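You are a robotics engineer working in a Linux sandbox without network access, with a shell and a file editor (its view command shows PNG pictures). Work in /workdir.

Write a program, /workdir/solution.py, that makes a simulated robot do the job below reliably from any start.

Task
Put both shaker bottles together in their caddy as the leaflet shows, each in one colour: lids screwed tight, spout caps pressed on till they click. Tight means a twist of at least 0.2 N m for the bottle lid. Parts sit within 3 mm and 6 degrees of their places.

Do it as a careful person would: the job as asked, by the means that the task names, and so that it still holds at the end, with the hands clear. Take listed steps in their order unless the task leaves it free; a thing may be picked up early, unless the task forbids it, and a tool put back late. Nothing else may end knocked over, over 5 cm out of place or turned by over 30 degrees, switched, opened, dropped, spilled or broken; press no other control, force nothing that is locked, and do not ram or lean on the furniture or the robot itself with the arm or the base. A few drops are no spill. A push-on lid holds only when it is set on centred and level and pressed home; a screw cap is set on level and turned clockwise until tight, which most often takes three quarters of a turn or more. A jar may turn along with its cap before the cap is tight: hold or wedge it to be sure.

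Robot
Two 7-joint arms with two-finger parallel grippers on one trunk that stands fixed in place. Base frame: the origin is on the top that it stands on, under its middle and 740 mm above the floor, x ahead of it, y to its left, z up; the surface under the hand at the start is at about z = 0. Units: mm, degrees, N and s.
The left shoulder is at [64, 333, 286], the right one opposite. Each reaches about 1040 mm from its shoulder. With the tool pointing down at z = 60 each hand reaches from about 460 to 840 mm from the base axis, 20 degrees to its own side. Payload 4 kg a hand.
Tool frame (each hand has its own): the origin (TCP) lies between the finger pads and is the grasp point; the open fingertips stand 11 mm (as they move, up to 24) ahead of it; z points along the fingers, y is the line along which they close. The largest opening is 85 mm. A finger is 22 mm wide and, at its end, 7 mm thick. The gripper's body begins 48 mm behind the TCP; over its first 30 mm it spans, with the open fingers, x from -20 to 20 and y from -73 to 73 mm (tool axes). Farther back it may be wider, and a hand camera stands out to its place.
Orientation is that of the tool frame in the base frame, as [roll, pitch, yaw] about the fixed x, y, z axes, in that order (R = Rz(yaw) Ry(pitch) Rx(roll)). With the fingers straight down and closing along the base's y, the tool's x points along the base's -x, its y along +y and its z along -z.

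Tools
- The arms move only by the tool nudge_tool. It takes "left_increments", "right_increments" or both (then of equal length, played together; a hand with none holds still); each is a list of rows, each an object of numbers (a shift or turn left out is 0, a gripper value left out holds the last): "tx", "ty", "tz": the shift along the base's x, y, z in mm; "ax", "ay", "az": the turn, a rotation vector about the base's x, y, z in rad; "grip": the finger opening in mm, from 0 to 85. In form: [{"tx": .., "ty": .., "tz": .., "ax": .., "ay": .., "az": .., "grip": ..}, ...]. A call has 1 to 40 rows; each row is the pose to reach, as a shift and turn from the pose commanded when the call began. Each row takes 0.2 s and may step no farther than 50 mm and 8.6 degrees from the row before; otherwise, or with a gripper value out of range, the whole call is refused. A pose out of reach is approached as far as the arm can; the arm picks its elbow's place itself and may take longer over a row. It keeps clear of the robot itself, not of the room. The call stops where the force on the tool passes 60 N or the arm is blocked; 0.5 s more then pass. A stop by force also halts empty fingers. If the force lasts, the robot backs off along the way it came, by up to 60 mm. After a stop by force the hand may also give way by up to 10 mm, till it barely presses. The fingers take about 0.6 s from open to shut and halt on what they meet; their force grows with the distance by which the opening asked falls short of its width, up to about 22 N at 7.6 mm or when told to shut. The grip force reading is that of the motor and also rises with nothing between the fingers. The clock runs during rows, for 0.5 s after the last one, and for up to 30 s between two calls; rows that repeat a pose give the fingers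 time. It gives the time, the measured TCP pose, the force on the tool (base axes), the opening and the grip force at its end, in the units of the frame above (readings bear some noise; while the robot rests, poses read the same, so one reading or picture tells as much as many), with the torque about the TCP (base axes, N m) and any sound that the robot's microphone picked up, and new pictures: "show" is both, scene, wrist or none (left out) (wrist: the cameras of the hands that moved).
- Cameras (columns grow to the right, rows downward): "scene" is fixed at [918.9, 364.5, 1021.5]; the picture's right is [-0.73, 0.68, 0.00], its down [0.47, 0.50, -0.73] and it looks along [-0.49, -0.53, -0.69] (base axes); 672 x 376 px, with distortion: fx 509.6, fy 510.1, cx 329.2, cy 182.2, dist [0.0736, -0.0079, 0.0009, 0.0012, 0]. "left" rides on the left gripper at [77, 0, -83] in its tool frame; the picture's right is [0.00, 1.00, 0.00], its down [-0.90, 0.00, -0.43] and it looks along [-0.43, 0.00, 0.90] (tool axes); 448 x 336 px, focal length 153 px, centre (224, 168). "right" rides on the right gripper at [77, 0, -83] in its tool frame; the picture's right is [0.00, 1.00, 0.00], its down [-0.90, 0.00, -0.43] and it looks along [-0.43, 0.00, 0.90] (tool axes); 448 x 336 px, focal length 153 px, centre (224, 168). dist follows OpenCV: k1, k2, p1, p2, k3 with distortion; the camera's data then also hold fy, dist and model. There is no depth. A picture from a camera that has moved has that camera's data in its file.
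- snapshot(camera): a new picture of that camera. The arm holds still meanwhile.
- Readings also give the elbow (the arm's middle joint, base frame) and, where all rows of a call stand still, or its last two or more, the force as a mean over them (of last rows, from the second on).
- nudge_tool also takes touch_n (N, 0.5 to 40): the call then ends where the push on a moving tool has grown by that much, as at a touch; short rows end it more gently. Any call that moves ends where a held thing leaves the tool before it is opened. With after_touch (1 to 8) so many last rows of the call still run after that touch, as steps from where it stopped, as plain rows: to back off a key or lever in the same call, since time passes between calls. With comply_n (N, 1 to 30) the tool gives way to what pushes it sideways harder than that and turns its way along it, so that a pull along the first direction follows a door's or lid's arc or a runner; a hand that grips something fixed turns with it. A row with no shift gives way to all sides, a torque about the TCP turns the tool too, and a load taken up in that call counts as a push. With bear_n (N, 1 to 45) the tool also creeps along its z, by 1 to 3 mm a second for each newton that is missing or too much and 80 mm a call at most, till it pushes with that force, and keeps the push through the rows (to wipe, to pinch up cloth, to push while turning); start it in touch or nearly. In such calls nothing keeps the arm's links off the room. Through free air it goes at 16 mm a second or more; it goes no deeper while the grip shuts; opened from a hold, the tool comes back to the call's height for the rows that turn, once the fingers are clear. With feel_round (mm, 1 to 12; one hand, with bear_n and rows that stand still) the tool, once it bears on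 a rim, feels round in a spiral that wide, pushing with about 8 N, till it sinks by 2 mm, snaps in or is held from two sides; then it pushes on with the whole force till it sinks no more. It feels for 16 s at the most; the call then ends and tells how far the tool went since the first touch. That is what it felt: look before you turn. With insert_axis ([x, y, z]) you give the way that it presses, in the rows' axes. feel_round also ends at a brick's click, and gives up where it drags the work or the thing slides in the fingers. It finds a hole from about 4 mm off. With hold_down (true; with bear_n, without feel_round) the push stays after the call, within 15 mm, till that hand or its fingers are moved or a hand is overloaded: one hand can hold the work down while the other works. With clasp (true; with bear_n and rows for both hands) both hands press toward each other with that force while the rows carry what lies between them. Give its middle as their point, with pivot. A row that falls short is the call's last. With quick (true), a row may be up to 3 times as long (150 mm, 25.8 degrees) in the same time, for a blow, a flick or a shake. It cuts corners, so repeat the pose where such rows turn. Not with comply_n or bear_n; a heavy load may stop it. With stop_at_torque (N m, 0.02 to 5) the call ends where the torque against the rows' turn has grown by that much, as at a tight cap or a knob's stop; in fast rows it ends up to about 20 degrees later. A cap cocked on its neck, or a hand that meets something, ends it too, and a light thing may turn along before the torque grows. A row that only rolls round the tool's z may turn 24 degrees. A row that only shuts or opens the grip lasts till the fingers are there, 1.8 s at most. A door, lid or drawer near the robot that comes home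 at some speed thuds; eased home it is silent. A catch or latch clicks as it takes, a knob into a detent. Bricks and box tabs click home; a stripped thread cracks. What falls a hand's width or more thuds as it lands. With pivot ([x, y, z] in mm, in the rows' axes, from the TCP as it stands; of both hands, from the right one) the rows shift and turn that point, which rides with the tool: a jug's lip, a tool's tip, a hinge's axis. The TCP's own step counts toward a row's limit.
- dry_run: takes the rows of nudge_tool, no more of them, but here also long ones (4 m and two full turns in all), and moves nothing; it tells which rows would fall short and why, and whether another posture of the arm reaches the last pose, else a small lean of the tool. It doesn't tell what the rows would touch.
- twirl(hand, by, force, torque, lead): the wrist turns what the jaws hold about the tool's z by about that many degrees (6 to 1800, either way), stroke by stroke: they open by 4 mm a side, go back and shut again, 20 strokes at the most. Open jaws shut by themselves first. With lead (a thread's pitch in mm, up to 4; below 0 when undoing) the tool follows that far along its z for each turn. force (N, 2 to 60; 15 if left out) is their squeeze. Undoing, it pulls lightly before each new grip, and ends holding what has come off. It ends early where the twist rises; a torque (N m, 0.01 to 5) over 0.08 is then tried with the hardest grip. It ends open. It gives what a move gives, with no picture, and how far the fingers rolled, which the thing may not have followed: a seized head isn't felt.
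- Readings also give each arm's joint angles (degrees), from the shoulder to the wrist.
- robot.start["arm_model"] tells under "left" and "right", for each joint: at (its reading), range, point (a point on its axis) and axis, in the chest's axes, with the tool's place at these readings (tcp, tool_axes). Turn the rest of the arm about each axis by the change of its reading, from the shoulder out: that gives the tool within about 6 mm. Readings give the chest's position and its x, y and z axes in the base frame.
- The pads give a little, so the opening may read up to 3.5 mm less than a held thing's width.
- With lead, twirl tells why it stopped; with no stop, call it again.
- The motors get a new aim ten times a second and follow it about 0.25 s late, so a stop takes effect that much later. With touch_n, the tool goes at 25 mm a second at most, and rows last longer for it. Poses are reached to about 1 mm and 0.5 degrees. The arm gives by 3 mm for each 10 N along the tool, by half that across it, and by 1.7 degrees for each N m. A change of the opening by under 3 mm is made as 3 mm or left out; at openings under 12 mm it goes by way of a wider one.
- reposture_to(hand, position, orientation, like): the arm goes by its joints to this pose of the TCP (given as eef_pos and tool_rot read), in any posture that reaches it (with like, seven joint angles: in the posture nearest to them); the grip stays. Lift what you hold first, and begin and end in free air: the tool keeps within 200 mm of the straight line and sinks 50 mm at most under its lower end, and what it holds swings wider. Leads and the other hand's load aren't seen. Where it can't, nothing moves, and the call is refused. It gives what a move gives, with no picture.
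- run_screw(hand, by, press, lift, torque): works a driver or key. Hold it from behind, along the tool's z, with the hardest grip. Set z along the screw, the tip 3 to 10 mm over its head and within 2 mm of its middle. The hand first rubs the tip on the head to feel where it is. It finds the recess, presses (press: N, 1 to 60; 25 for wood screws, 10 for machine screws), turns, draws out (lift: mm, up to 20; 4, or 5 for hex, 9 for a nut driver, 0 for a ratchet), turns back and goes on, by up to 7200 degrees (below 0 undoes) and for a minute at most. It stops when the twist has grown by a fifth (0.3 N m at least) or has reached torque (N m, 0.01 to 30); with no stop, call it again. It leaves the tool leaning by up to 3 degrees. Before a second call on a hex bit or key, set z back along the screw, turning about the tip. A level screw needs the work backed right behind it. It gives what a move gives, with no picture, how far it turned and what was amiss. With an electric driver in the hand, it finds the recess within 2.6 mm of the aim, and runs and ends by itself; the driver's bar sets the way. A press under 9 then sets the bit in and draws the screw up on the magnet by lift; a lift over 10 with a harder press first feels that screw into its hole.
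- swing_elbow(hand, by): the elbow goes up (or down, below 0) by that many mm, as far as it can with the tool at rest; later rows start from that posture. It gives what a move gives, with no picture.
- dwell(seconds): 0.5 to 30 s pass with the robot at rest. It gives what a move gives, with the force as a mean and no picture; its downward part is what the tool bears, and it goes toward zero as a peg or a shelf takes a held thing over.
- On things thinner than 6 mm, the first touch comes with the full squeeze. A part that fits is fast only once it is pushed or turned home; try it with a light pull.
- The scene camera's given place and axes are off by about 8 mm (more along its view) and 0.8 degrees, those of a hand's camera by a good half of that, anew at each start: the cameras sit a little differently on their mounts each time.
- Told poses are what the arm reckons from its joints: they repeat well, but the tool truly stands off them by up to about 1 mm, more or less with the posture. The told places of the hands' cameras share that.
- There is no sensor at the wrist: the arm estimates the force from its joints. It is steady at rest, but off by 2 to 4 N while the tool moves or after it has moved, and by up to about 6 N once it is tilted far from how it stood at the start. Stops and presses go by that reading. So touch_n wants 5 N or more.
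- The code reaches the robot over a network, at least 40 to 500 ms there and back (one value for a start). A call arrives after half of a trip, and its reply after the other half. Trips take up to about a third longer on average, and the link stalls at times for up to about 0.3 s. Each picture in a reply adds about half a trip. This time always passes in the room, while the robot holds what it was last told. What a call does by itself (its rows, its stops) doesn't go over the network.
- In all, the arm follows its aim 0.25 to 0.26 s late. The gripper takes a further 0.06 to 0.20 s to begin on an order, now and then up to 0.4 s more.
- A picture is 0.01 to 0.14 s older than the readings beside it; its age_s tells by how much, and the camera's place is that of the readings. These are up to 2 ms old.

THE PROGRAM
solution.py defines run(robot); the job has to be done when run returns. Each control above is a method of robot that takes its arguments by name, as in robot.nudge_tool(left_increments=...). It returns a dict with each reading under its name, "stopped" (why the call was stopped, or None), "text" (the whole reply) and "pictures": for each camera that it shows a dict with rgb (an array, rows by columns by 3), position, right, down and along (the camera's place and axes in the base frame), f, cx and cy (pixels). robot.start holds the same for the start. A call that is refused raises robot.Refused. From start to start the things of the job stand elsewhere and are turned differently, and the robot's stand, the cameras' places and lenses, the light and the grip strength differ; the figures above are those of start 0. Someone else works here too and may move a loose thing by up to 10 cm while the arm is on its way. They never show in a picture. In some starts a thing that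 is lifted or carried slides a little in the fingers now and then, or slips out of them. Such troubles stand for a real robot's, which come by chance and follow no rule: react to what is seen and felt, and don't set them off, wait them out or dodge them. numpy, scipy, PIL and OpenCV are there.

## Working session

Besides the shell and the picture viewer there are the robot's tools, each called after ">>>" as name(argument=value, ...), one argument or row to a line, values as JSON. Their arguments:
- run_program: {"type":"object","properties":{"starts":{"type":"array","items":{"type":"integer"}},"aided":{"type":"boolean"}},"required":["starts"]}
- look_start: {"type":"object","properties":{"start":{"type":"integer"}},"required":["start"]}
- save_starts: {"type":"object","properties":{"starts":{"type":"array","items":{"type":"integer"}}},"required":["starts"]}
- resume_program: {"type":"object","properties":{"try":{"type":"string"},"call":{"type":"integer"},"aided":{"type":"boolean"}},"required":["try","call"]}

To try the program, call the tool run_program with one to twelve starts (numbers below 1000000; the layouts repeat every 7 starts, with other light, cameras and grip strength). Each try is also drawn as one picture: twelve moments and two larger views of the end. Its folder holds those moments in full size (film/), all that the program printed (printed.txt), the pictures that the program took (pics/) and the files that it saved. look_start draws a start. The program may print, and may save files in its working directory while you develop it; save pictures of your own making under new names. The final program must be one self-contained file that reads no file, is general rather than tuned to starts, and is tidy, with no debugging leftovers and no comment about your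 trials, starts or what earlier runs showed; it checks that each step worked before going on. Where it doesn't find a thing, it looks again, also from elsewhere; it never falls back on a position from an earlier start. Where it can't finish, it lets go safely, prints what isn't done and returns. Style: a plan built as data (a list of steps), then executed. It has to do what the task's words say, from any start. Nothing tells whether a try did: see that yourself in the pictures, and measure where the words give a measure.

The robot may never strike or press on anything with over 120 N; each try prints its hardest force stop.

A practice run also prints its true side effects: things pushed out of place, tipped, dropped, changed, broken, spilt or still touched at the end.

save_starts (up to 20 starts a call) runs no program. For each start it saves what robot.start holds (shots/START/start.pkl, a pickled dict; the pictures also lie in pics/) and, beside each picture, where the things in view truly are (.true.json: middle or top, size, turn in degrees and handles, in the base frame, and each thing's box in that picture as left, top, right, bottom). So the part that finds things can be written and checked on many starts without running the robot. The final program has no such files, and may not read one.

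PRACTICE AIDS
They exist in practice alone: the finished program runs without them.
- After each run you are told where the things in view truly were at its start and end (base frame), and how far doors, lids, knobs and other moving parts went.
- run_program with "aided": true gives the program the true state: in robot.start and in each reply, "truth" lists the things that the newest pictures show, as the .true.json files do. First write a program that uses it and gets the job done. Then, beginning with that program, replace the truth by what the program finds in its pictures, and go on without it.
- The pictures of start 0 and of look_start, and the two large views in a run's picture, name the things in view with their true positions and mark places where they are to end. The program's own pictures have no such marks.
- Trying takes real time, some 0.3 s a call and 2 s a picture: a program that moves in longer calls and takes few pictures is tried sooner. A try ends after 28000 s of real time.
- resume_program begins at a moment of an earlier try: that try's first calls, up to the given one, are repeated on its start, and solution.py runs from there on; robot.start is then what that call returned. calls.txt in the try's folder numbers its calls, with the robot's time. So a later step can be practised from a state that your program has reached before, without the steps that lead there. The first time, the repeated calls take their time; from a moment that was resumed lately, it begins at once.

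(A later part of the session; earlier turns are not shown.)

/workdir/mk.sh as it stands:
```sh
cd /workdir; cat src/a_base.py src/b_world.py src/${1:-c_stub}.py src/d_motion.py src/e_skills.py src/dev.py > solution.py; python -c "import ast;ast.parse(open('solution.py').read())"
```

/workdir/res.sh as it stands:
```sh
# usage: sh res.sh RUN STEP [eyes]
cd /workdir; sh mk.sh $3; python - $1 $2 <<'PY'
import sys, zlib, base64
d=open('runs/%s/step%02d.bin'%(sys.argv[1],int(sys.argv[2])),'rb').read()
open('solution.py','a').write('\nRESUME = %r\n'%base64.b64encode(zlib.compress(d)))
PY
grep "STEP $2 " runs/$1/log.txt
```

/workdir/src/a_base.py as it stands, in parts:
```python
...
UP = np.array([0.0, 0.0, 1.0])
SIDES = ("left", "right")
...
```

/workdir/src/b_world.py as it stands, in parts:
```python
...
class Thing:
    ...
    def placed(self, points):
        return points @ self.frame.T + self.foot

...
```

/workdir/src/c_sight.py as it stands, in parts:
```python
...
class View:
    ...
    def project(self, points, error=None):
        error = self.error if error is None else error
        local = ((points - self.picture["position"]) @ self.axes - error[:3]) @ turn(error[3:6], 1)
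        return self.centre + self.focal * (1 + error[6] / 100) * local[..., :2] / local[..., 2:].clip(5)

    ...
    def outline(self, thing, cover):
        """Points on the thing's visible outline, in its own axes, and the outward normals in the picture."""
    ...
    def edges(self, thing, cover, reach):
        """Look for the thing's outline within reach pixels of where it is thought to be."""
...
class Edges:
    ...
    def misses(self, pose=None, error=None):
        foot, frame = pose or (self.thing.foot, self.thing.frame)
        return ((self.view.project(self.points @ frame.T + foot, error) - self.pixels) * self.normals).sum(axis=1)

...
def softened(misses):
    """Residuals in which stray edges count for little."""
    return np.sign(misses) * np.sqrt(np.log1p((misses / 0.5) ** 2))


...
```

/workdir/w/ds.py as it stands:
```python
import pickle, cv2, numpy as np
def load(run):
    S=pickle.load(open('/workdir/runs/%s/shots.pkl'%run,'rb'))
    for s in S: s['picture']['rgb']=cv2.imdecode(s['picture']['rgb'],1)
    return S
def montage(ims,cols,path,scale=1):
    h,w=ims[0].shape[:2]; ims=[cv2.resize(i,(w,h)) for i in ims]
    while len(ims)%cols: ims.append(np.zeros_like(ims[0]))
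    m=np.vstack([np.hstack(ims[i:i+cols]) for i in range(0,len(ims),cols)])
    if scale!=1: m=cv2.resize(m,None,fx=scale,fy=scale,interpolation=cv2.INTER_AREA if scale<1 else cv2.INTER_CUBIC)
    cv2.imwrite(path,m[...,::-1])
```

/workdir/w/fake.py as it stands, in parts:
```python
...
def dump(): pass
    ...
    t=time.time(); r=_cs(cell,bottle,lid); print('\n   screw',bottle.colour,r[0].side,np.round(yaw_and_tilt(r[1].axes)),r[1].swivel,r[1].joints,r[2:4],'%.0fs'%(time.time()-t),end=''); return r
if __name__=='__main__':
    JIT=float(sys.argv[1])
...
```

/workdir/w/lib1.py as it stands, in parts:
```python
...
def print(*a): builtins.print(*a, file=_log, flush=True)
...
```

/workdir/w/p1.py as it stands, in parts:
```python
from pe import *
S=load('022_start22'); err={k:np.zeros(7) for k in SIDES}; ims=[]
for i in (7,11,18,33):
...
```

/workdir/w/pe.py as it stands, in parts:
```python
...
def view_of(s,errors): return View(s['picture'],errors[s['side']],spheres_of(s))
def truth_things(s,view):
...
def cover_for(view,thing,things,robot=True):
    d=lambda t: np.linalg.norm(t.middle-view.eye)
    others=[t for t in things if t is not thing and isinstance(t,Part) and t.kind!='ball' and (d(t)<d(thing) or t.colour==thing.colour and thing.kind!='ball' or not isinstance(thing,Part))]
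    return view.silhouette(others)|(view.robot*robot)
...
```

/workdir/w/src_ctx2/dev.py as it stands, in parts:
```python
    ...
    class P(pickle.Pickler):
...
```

View /workdir/w/a.png

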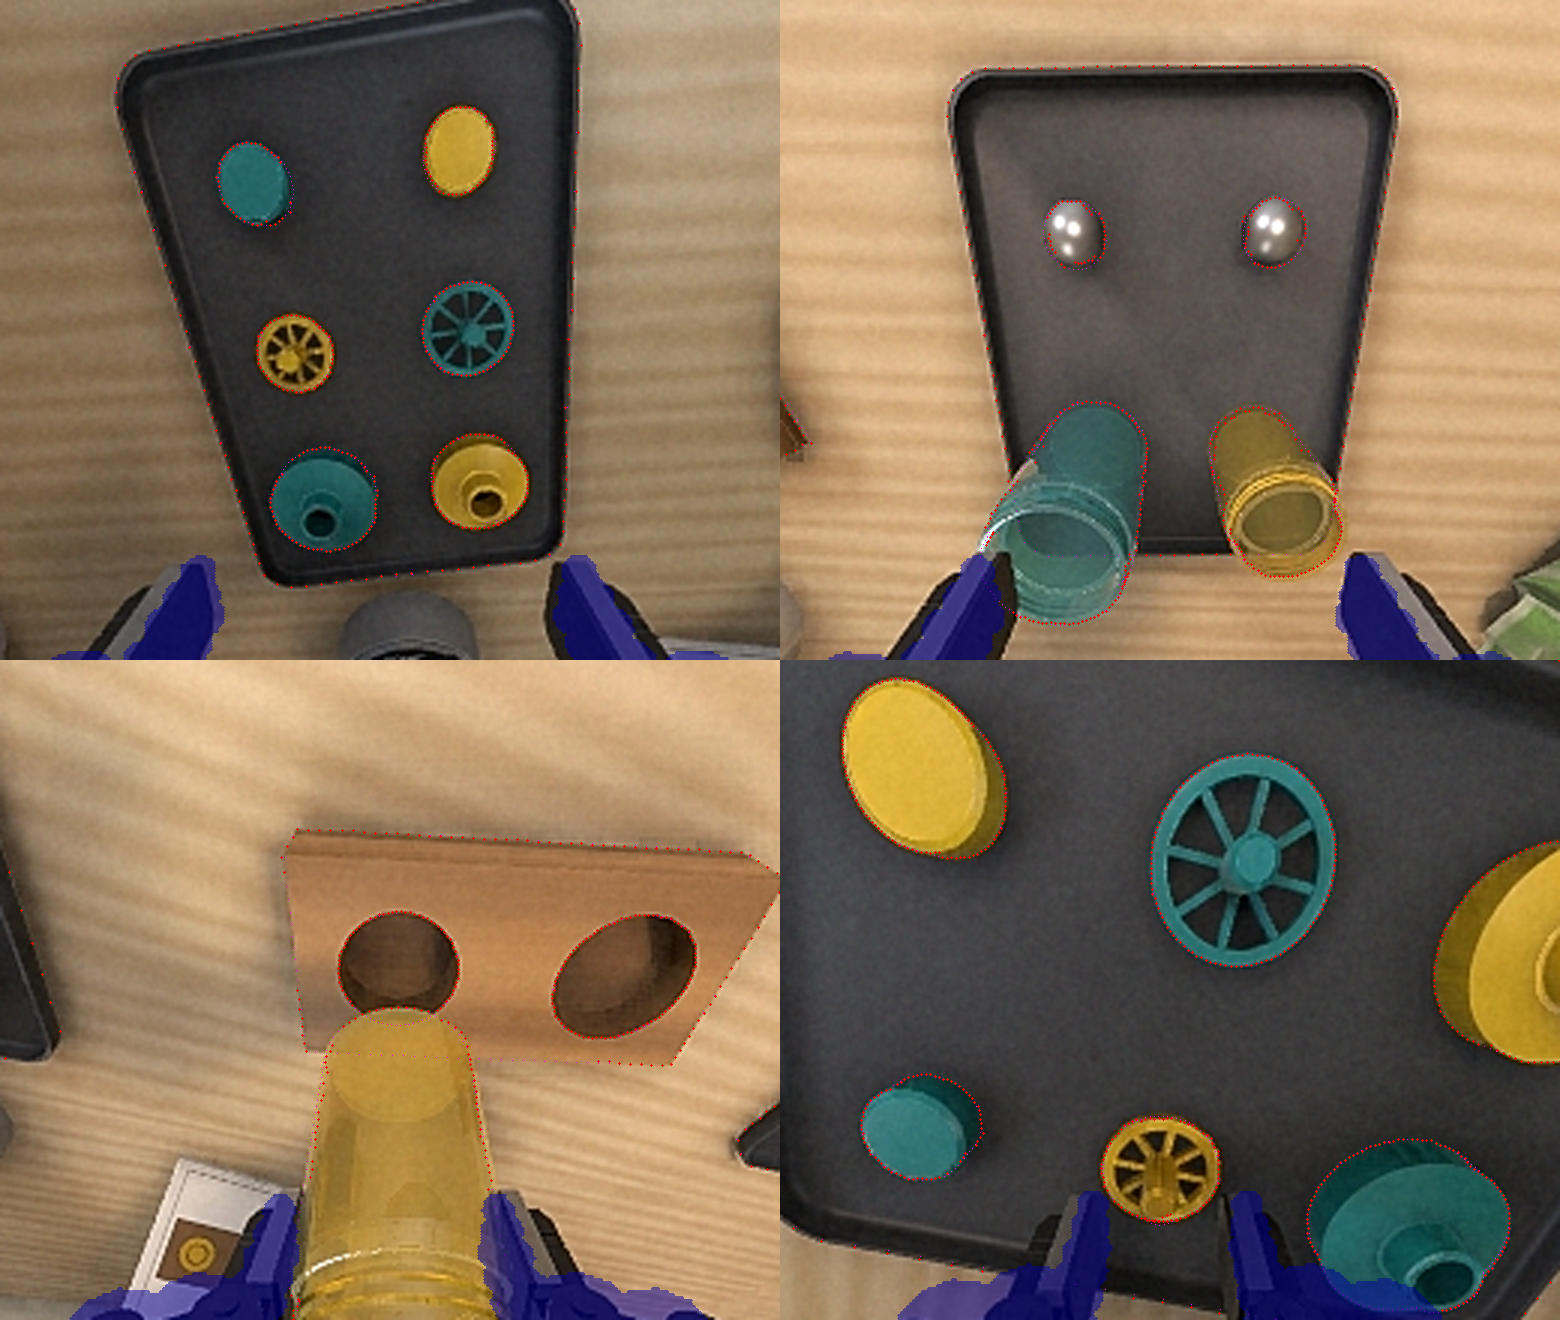

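```bash
cd /workdir/w && cat > p2.py <<'EOF'
from pe import *
import collections
def refcal(run, nparam=7):
    S=[s for s in load(run) if s['side']!='scene' and s['tag'] not in ('spy','start')]; err={k:np.zeros(7) for k in SIDES}; ALL=[]
    for side in SIDES:
        V=[(s,view_of(s,err)) for s in S if s['side']==side]; V=[(s,v,truth_things(s,v)) for s,v in V]
        for reach in (8,3,1):
            E=[]
            for s,v,T in V:
                for th in T:
                    held=any(h['load'] and np.linalg.norm(h['place']-th.middle)<45 for h in s['hands'].values())
                    if getattr(th,'tilt',0) or np.linalg.norm(th.middle-v.eye)>330 or held or th.kind=='grid' and th.foot[2]>50 or th.kind=='ball' and th.foot[2]>10: continue
                    e=v.edges(th,cover_for(v,th,T),reach)
                    if e and len(e.points)>20: e.side=side; e.tag=s['tag']; E.append(e)
            U=[e for e in E if e.thing.kind in ('lid','grid','cap','caddy','tray')]
            r=least_squares(lambda x: np.concatenate([softened(e.misses(None,np.r_[x,np.zeros(7-nparam)])) for e in U]),err[side][:nparam],max_nfev=15)
            err[side][:nparam]=r.x
        m=np.concatenate([e.misses() for e in U]); print(run,side,err[side],'med',np.median(abs(m)).round(3),'mean',m.clip(-1,1).mean().round(3),len(U),flush=True); ALL+=E
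    return err,ALL
if __name__=='__main__':
    ALL=[]; REF={}
    for run in ('022_start21','022_start22','022_start23','019_start25'):
        REF[run],E=refcal(run); ALL+=E
    pickle.dump(REF,open('ref.pkl','wb'))
    G=collections.defaultdict(list)
    for e in ALL:
        th=e.thing
        if th.kind=='ball': continue
        m=e.misses(); P=e.points; rad=P*[1,1,0]
        if th.kind=='caddy':
            well=(abs(P[:,1])<31)&(abs(P[:,0])<85); rad=np.where(well[:,None],rad-np.sign(P[:,:1])*[50,0,0],np.where((abs(P[:,:1])>94.9),np.sign(P)*[1,0,0],np.sign(P)*[0,1,0]))
        if th.kind=='tray': rad=np.where((abs(P[:,:1])>th.half[0]-1),np.sign(P)*[1,0,0],np.sign(P)*[0,1,0])
        rad=rad/np.linalg.norm(rad,axis=1)[:,None]; pr=lambda Q:(e.view.project(th.placed(Q))*e.normals).sum(1)
        jr=pr(P+rad)-pr(P); jh=pr(P+UP)-pr(P)
        for k,(p,a,b,c) in enumerate(zip(P,jr,jh,m)):
            ring=abs(p[2]-round(p[2]))<1e-6
            key=(th.kind,th.colour or ('well%d'%np.sign(p[0]) if th.kind=='caddy' and well[k] else ''), round(p[2]) if ring else 'side%d'%(p[2]//25))
            G[key].append((a,b,c))
    for key in sorted(G,key=str):
        A=np.array(G[key])
        if len(A)<150: continue
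        x=least_squares(lambda x: np.r_[A[:,:2]@x+A[:,2],x*.3],[0,0],loss='cauchy',f_scale=.5).x
        print(key,len(A),'dr,dh',x,'res',np.median(abs(A[:,:2]@x+A[:,2])).round(2))
EOF
time python p2.py
```

```text
022_start21 left [ -1.22   6.63 -10.92   0.    -0.44   0.14  -0.32] med 0.338 mean 0.043 77
022_start21 right [ 0.2   1.88  8.69 -0.34 -0.26 -0.49 -1.12] med 0.474 mean 0.063 106
022_start22 left [ 3.52 -0.47  2.17  0.12 -0.13  0.25  0.21] med 0.365 mean -0.003 81
022_start22 right [-3.2   0.1  -0.45 -0.28  0.33 -0.28 -0.55] med 0.407 mean 0.055 104
022_start23 left [ 2.43  4.66  6.21  0.3  -0.53 -0.1  -1.04] med 0.445 mean -0.144 19
022_start23 right [-1.04 -1.06  2.57 -0.51 -0.09  0.19 -1.06] med 0.513 mean 0.075 148
019_start25 left [-0.39  0.42  0.94  0.45  0.09 -0.32 -0.41] med 0.368 mean 0.111 51
019_start25 right [ 3.19 -3.    8.57 -0.23  0.2  -0.04 -0.67] med 0.41 mean 0.105 80
('bottle', 'teal', 'side0') 335 dr,dh [-0.49 -0.02] res 0.48
('bottle', 'teal', 'side1') 400 dr,dh [-0.5  -0.02] res 0.56
('bottle', 'teal', 'side2') 551 dr,dh [-1.22  0.05] res 0.71
('bottle', 'teal', 'side3') 835 dr,dh [-1.04  0.01] res 0.57
('bottle', 'teal', 'side4') 371 dr,dh [ 0.52 -0.13] res 0.49
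('bottle', 'teal', 0) 683 dr,dh [-0.29  3.18] res 0.37
('bottle', 'teal', 100) 1884 dr,dh [-1.01  4.48] res 0.56
('bottle', 'teal', 116) 4237 dr,dh [ 0.43 -0.53] res 0.48
('bottle', 'yellow', 'side0') 235 dr,dh [-1.99  0.01] res 0.59
('bottle', 'yellow', 'side1') 202 dr,dh [-1.37  0.  ] res 0.62
('bottle', 'yellow', 'side2') 418 dr,dh [-1.18  0.04] res 0.6
('bottle', 'yellow', 'side3') 291 dr,dh [-0.5   0.02] res 0.88
('bottle', 'yellow', 0) 330 dr,dh [-1.98  0.02] res 0.36
('bottle', 'yellow', 80) 1176 dr,dh [-0.67 -0.3 ] res 0.74
('bottle', 'yellow', 96) 2583 dr,dh [-0.2  -1.82] res 0.75
('caddy', '', 'side0') 310 dr,dh [-0.2  -0.03] res 0.24
('caddy', '', 0) 1341 dr,dh [0.53 3.89] res 0.33
('caddy', '', 34) 2542 dr,dh [ 0.36 -0.56] res 0.28
('caddy', 'well-1', 34) 2183 dr,dh [-0.02 -0.09] res 0.29
('caddy', 'well1', 34) 1403 dr,dh [ 0.22 -0.22] res 0.32
('cap', 'teal', 'side0') 557 dr,dh [-0.17  0.03] res 0.31
('cap', 'teal', 0) 1351 dr,dh [-0.11 -0.08] res 0.3
('cap', 'teal', 14) 1437 dr,dh [-0.09 -0.4 ] res 0.3
('cap', 'teal', 16) 240 dr,dh [ 0.3  -0.36] res 0.34
('cap', 'yellow', 'side0') 560 dr,dh [-0.17  0.42] res 0.31
('cap', 'yellow', 0) 1325 dr,dh [-0.23 -0.06] res 0.32
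('cap', 'yellow', 14) 1772 dr,dh [ 0.1  -0.29] res 0.28
('cap', 'yellow', 16) 190 dr,dh [-1.43  1.4 ] res 0.29
('grid', 'teal', 0) 1104 dr,dh [-0.38  0.09] res 0.38
('grid', 'teal', 4) 2067 dr,dh [0.03 0.57] res 0.27
('grid', 'yellow', 0) 614 dr,dh [0.39 4.59] res 0.21
('grid', 'yellow', 4) 1076 dr,dh [0.24 0.44] res 0.2
('lid', 'teal', 'side0') 693 dr,dh [-0.1   1.16] res 0.41
('lid', 'teal', 0) 2090 dr,dh [-0.08 -0.43] res 0.3
('lid', 'teal', 16) 5354 dr,dh [0.03 0.74] res 0.29
('lid', 'teal', 35) 445 dr,dh [ 0.86 -1.07] res 0.65
('lid', 'yellow', 'side0') 965 dr,dh [-0.12  0.04] res 0.4
('lid', 'yellow', 0) 2464 dr,dh [-0.22 -0.12] res 0.31
('lid', 'yellow', 16) 4416 dr,dh [0.13 1.08] res 0.34
('lid', 'yellow', 35) 840 dr,dh [ 0.78 -0.84] res 0.73
('tray', '', 'side0') 150 dr,dh [-0.41  0.08] res 0.5
('tray', '', 0) 1761 dr,dh [-0.32  3.78] res 0.4
('tray', '', 16) 8684 dr,dh [ 0.03 -1.28] res 0.43
real	0m16.686s
user	0m24.653s
sys	0m1.245s
```

```bash
cd /workdir/w && cat > p3.py <<'EOF'
from pe import *
REF=pickle.load(open('ref.pkl','rb')); ims=[]
def zoom(run,i,kind,col,R=42,z=None):
    s=load(run)[i] if run not in C else C[run][i]; v=view_of(s,REF[run]); T=truth_things(s,v)
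    th=min([t for t in T if t.kind==kind and t.colour==col],key=lambda t:np.linalg.norm(t.middle-v.eye))
    e=fit(v,th,cover_for(v,th,T,False),np.diag([1,1,.5,0,0,0.])[:3],2); px=v.project(th.placed(np.vstack(th.pieces))); c=((px.min(0)+px.max(0))/2).astype(int); R=int(np.ptp(px,axis=0).max()/2+6)
    x0,y0=max(c[0]-R,0),max(c[1]-R,0); z=500/(2*R)
    im=cv2.resize(v.picture['rgb'][y0:y0+2*R,x0:x0+2*R],None,fx=z,fy=z,interpolation=cv2.INTER_CUBIC)
    for p in v.project(th.placed(v.outline(th,v.robot*0)[0])): cv2.circle(im,tuple(((p-[x0,y0]+.5)*z-.5).round().astype(int).tolist()),1,(255,0,255),-1)
    ims.append(im)
C={r:load(r) for r in ('022_start22','022_start21')}
if __name__=='__main__':
  for a in [(44,'bottle','teal'),(22,'bottle','teal'),(18,'bottle','yellow'),(17,'bottle','yellow'),(45,'lid','yellow'),(67,'lid','teal')]: zoom('022_start22',*a)
  montage(ims,3,'a.png')
EOF
python p3.py
```

```text
(no output)
```

View /workdir/w/a.png

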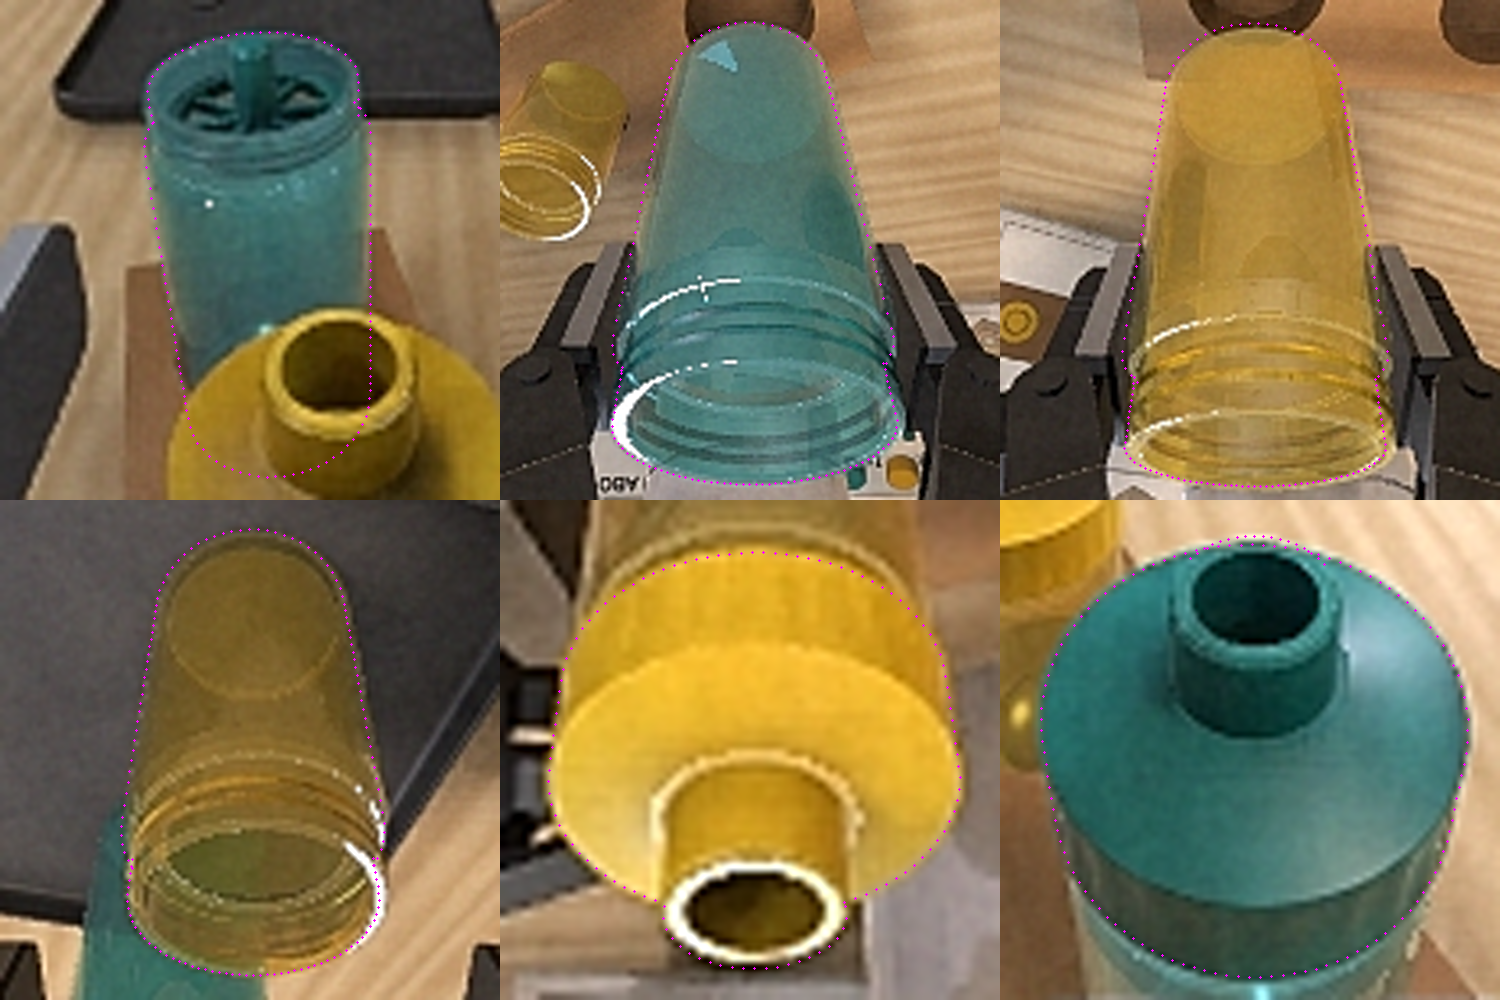

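```bash
cd /workdir/w && python - <<'EOF'
from pe import *
ims=[]
for run,tags in (('022_start21',(17,25,33)),('022_start22',(18,26,34)),('022_start23',(17,26,33)),('019_start25',(20,27,36))):
    S=load(run); row=[]
    for i in tags:
        rgb=S[i]['picture']['rgb']; f=cv2.GaussianBlur(rgb.astype(np.float32),(0,0),.6); r,g,b=np.log(f+12).transpose(2,0,1)
        G=g-b-1.6*(r-g); top=G[:190]; med=np.median(top); print(run,i,S[i]['tag'][:10],'median',med.round(2),'pcts',np.percentile(top,[5,25,75,90]).round(2),'warm',np.median((r-b)[:190]).round(2))
        c=lambda a:cv2.resize(a[60:230,139:309],None,fx=1.5,fy=1.5,interpolation=cv2.INTER_CUBIC)
        ims+=[c(rgb),c(cv2.applyColorMap((np.clip((G-med+.2)/1.0,0,1)*255).astype(np.uint8),cv2.COLORMAP_TURBO)[...,::-1])]
montage(ims,6,'a.png')
EOF
```

```text
022_start21 17 Caddy(midd median -0.0 pcts [-0.07 -0.02  0.02  0.05] warm 0.34
022_start21 25 yellow bot median -0.0 pcts [-0.07 -0.02  0.02  0.13] warm 0.3
022_start21 33 yellow bot median -0.04 pcts [-0.09 -0.06 -0.01  0.11] warm 0.37
022_start22 18 Caddy(midd median -0.03 pcts [-0.13 -0.05 -0.01  0.34] warm 0.44
022_start22 26 yellow bot median -0.03 pcts [-0.11 -0.05 -0.01  0.06] warm 0.42
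022_start22 34 yellow bot median -0.01 pcts [-0.08 -0.04  0.01  0.04] warm 0.33
022_start23 17 Caddy(midd median -0.07 pcts [-0.16 -0.11 -0.03  0.14] warm 0.55
022_start23 26 ball for t median -0.07 pcts [-0.15 -0.11 -0.03  0.1 ] warm 0.51
022_start23 33 yellow gri median -0.08 pcts [-0.16 -0.11 -0.06  0.1 ] warm 0.46
019_start25 20 Caddy(midd median -0.07 pcts [-0.17 -0.09 -0.05  0.07] warm 0.41
019_start25 27 ball for t median -0.08 pcts [-0.14 -0.1  -0.06 -0.04] warm 0.22
019_start25 36 yellow bot median -0.04 pcts [-0.11 -0.06 -0.02 -0.  ] warm 0.41
```

View /workdir/w/a.png

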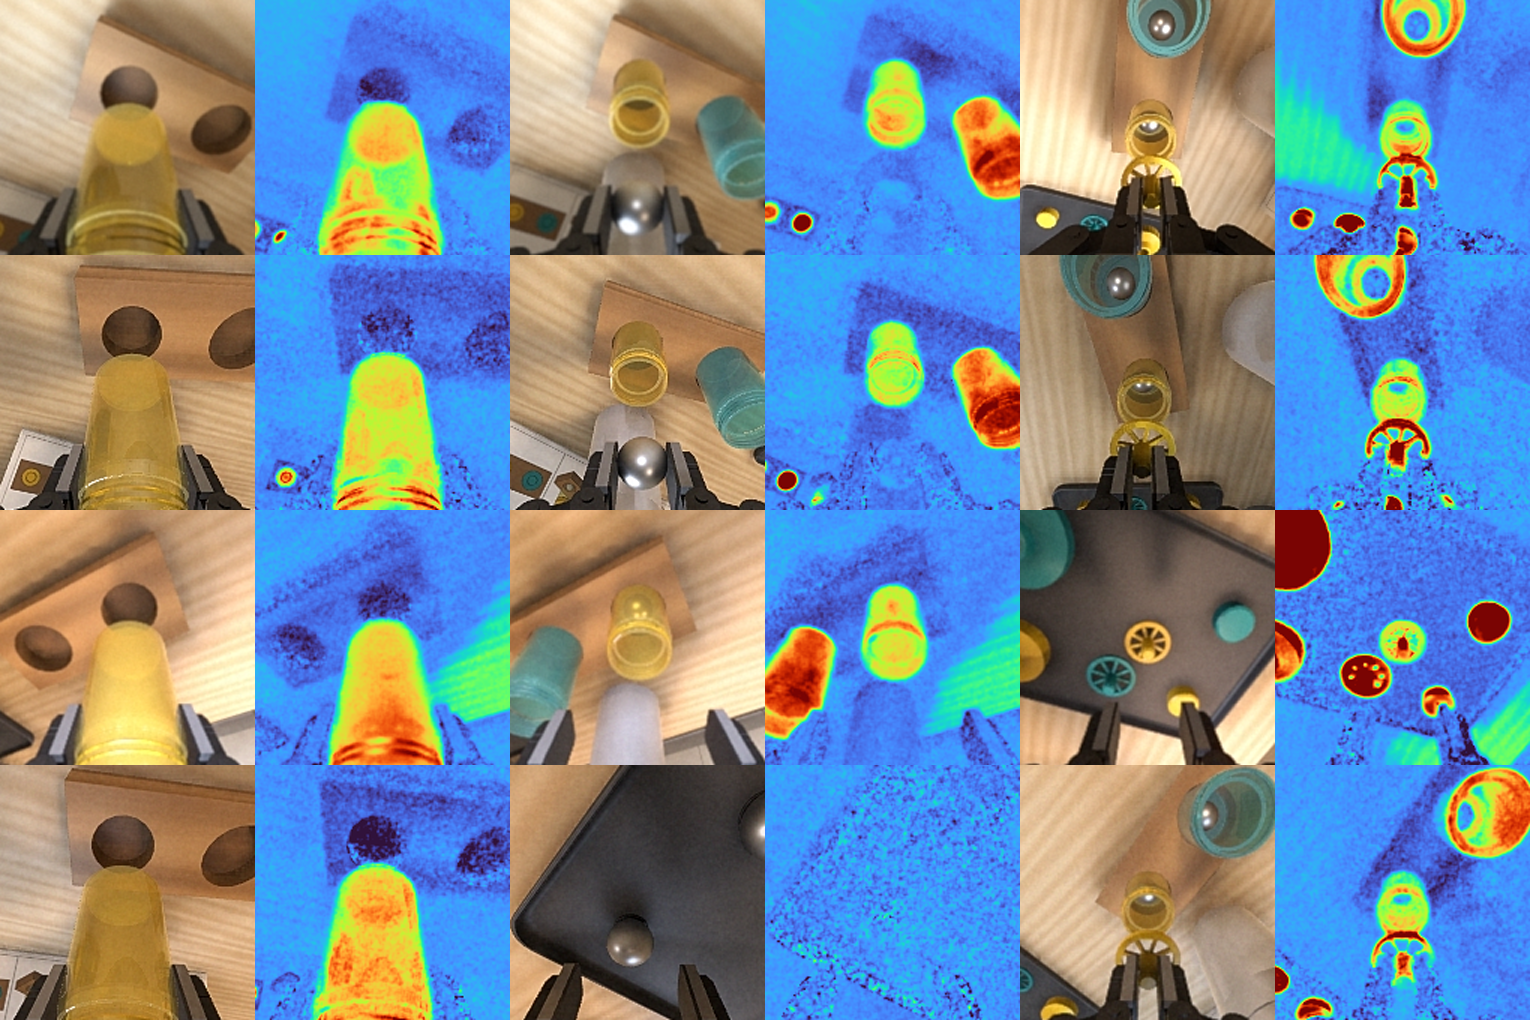

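```bash
cd /workdir; ls; ls src w runs; wc -l src/*; cat src/mk.sh src/res.sh; cat src/a_base.py
```

```text
mk.sh
pics
res.sh
runs
shots
solution.py
src
start0
w
runs:
002_start9
003_start2
004_start0
005_start0
006_start0
007_start7
008_start14
008_start21
009_start21
010_start21
011_start21
012_start21
013_start21
014_start21
015_start21
016_start21
017_start21
018_start21
019_start21
019_start23
019_start25
020_start21
021_start21
022_start21
022_start22
022_start23

src:
a_base.py
b_world.py
c_sight.py
c_stub.py
d_motion.py
dev.py
e_skills.py

w:
a.png
b.png
ds.py
e1.py
e10.py
e11.py
e2.py
e3.py
e4.py
e5.py
e6.py
e7.py
e8.py
e9.py
fake.py
geo.py
h1.py
h2.py
ik1.py
kin0.py
lib0.py
lib1.py
log.txt
m.py
m2.py
model.py
mont.py
o1.txt
o2.txt
p1.py
p2.py
p3.py
pe.py
ref.pkl
s1.py
scenes.png
scenes2.png
src_ctx2
t.py
wrists.png
  193 src/a_base.py
  156 src/b_world.py
  155 src/c_sight.py
   75 src/c_stub.py
  209 src/d_motion.py
   41 src/dev.py
  294 src/e_skills.py
 1123 total
"""Put two shaker bottles together in their caddy. Lengths in mm, angles in degrees."""
from dataclasses import dataclass, field, replace
from functools import lru_cache
from itertools import product

import cv2
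import numpy as np
from scipy.optimize import least_squares
from scipy.spatial import ConvexHull
from scipy.spatial.distance import cdist
from scipy.spatial.transform import Rotation

UP = np.array([0.0, 0.0, 1.0])
SIDES = ("left", "right")


class Trouble(Exception):
    """A step did not work out; it may be tried again."""


# ---------------------------------------------------------------- geometry

def wrap(angle):
    return (angle + 180) % 360 - 180


def unit(vector):
    return vector / max(np.linalg.norm(vector), 1e-9)


def heading(angle):
    return np.array([np.cos(np.radians(angle)), np.sin(np.radians(angle)), 0.0])


def bearing(vector):
    return np.degrees(np.arctan2(vector[1], vector[0]))


def turn(axis, angle):
    return cv2.Rodrigues(np.radians(angle) * np.asarray(axis, float))[0]


def rotvec(matrix):
    return Rotation.from_matrix(matrix).as_rotvec()


def frame_of(axis):
    """Axes whose third one is the given direction."""
    first = unit(np.cross([0, 1, 0] if abs(axis[1]) < 0.9 else [1, 0, 0], axis))
    return np.c_[first, np.cross(axis, first), axis]


def attitude(yaw, tilt=0.0):
    """Tool axes with level jaws: the camera lies toward yaw, and the wrist leans that way by tilt."""
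    return turn(UP, yaw) @ turn([0, 1, 0], tilt) @ np.diag([1.0, -1.0, -1.0])


def yaw_and_tilt(axes):
    yaw = bearing(axes[:, 1]) + 90
    return yaw, np.degrees(np.arctan2(-axes[:, 2] @ heading(yaw), -axes[2, 2]))


def reach_of_tips(opening):
    """How far the fingertips stand ahead of the TCP."""
    return 24 - 13 * (opening / 85) ** 2.4


@lru_cache(maxsize=None)
def hand_spheres(opening):
    """The hand as rows of (x, y, z, radius) in tool axes."""
    tip, half = reach_of_tips(opening), opening / 2
    finger = [(x, half + 4, tip - back, 4) for x in (-7, 0, 7) for back in (4, 13, 22, 31)]
    for x in (-9, 9):
        finger += [(x, half + 10, tip - 44, 10), (x, half + 22, tip - 48, 10),
                   (x, half / 2 + 40, tip / 2 - 61, 11), (x, 57, -75, 12), (x, half / 2 + 9, tip / 2 - 58, 10)]
    finger += [(0, 22, -68, 20), (-42, 12, -94, 17), (-42, 12, -106, 17), (52, 30, -154, 22)]
    middle = [(0, 0, -68, 20), (83, 0, -95, 22), (55, 0, -105, 15), (52, 0, -154, 22), (0, 0, -270, 48)]
    middle += [(0, 0, z, 42) for z in range(-120, -250, -30)]
    return np.array(finger + [(x, -y, z, r) for x, y, z, r in finger] + middle, float)


def gap(spheres, others):
    """The least distance between two sets of spheres."""
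    return (cdist(spheres[:, :3], others[:, :3]) - spheres[:, 3:] - others[:, 3]).min()


class Arm:
    """Kinematics of one arm: a ball shoulder, an elbow and a ball wrist."""

    def __init__(self, start, side):
        model, chest = start["arm_model"][side], np.array(start["chest axes"], float)
        self.side, self.sign = side, 1 if side == "right" else -1
        self.zero, self.limits = np.array(model["at"]), np.array(model["range"])
        self.points = np.array(model["point"]) @ chest + start["chest position"]
        self.axes = np.array([unit(axis) for axis in np.array(model["axis"]) @ chest])
        self.tcp = np.array(model["tcp"]) @ chest + start["chest position"]
        self.tool = (np.array(model["tool_axes"]) @ chest).T
        self.shoulder = np.r_[self.points[0, :2], self.points[1, 2]]
        chain = np.vstack([self.points[1::2], self.tcp])
        self.upper, self.fore, self.hand = np.linalg.norm(np.diff(chain, axis=0), axis=1)

    def forward(self, joints):
        """The posture that these joint angles give."""
        axes, shift, places = np.eye(3), np.zeros(3), []
        for point, axis, angle in zip(self.points, self.axes, joints - self.zero):
            places.append(axes @ point + shift)
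            axes = axes @ turn(axis, angle)
            shift = places[-1] - axes @ point
        along, upper = unit(places[5] - self.shoulder), places[3] - self.shoulder
        swivel = np.degrees(np.arctan2(upper @ np.cross(UP, along), upper @ (UP - along[2] * along)))
        return Posture(self, axes @ self.tcp + shift, axes @ self.tool, np.array(joints), places[3], swivel)

    def inverse(self, place, axes, swivel=0.0, flip=False):
        """The posture for a tool pose, with the elbow swivelled from its highest place."""
        rough = self.forward(self.ideal(place, axes, swivel, flip))
        joints = self.ideal(2 * place - rough.place, axes, swivel, flip) if rough.slack() > -15 else rough.joints
        return Posture(self, np.array(place, float), axes, joints, rough.elbow, swivel)

    def ideal(self, place, axes, swivel, flip):
        """Joint angles of an arm without the small offsets between its links."""
        line = place - self.hand * axes[:, 2] - self.shoulder
        span, along = np.linalg.norm(line), unit(line)
        bend = np.degrees(np.arccos(np.clip(
            (span ** 2 - self.upper ** 2 - self.fore ** 2) / (2 * self.upper * self.fore), -1, 1)))
        aside = turn(along, -swivel) @ unit(UP - along[2] * along)
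        run = np.clip((span ** 2 + self.upper ** 2 - self.fore ** 2) / (2 * span * self.upper), -1, 1)
        upper, hinge = run * along + np.sqrt(1 - run ** 2) * aside, np.cross(aside, along)
        frame = np.c_[np.cross(hinge, upper), hinge, upper]
        wrist = (frame @ turn([0, 1, 0], bend)).T @ axes * [-1, -1, 1]
        joints = np.r_[self.euler(frame), bend, self.euler(wrist)]
        if abs(joints[2]) > 90:
            joints[:3] = wrap(joints[0] + 180), -joints[1], wrap(joints[2] + 180)
        if flip:
            joints[4:] = wrap(joints[4] + 180), -joints[5], wrap(joints[6] + 180)
        joints[::2] *= self.sign * np.array([1, -1, -1, -1])
        return joints

    @staticmethod
    def euler(m):
        return np.degrees([np.arctan2(m[1, 2], m[0, 2]), np.arccos(np.clip(m[2, 2], -1, 1)),
                           np.arctan2(m[2, 1], -m[2, 0])])

    def outward(self, place):
        return bearing(place - self.shoulder)


@dataclass
class Posture:
    arm: Arm
    place: np.ndarray
    axes: np.ndarray
    joints: np.ndarray
    elbow: np.ndarray
    swivel: float

    def shifted(self, shift):
        return self.arm.inverse(self.place + shift, self.axes, self.swivel, self.joints[5] < 0)

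    def slack(self):
        """Degrees left to the nearest joint limit, or to a stretched elbow or wrist."""
        low, high = self.arm.limits.T
        return min((self.joints - low).min(), (high - self.joints).min(),
                   self.joints[3] - 20, abs(self.joints[5]) - 15)

    def hand(self, opening):
        spheres = hand_spheres(round(opening)).copy()
        spheres[:, :3] = spheres[:, :3] @ self.axes.T + self.place
        return spheres

    def links(self):
        wrist = self.place - self.arm.hand * self.axes[:, 2]
        line = np.vstack([np.linspace(wrist, self.elbow, 7), np.linspace(self.elbow, self.arm.shoulder, 9)[1:]])
        return np.c_[line, [54] + [48] * 5 + [70] * 9]


def apart(first, second):
    """The least distance between two arms, each given as the spheres of its hand and of its links."""
    return min(gap(np.vstack(first), second[0]), gap(first[0], second[1]), gap(first[1], second[1]) - 30)


def block(middle, top, radius=0.0, half=(0.0, 0.0), yaw=0.0):
    """An upright box with rounded corners that stands on the table."""
    return np.r_[middle[:2], heading(yaw)[:2], half, radius, top]


def clearance(spheres, blocks):
    """The least distance from spheres to the blocks."""
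    x, y, cos, sin, length, width, radius, top = blocks.T
    dx, dy = spheres[:, :1] - x, spheres[:, 1:2] - y
    a, b = abs(dx * cos + dy * sin) - length, abs(dy * cos - dx * sin) - width
    side = np.hypot(a.clip(0), b.clip(0)) + np.maximum(a, b).clip(None, 0) - radius
    over = spheres[:, 2:3] - top
    return (np.hypot(side.clip(0), over.clip(0)) + np.maximum(side, over).clip(None, 0) - spheres[:, 3:]).min()cat: src/mk.sh: No such file or directory
cat: src/res.sh: No such file or directory
```

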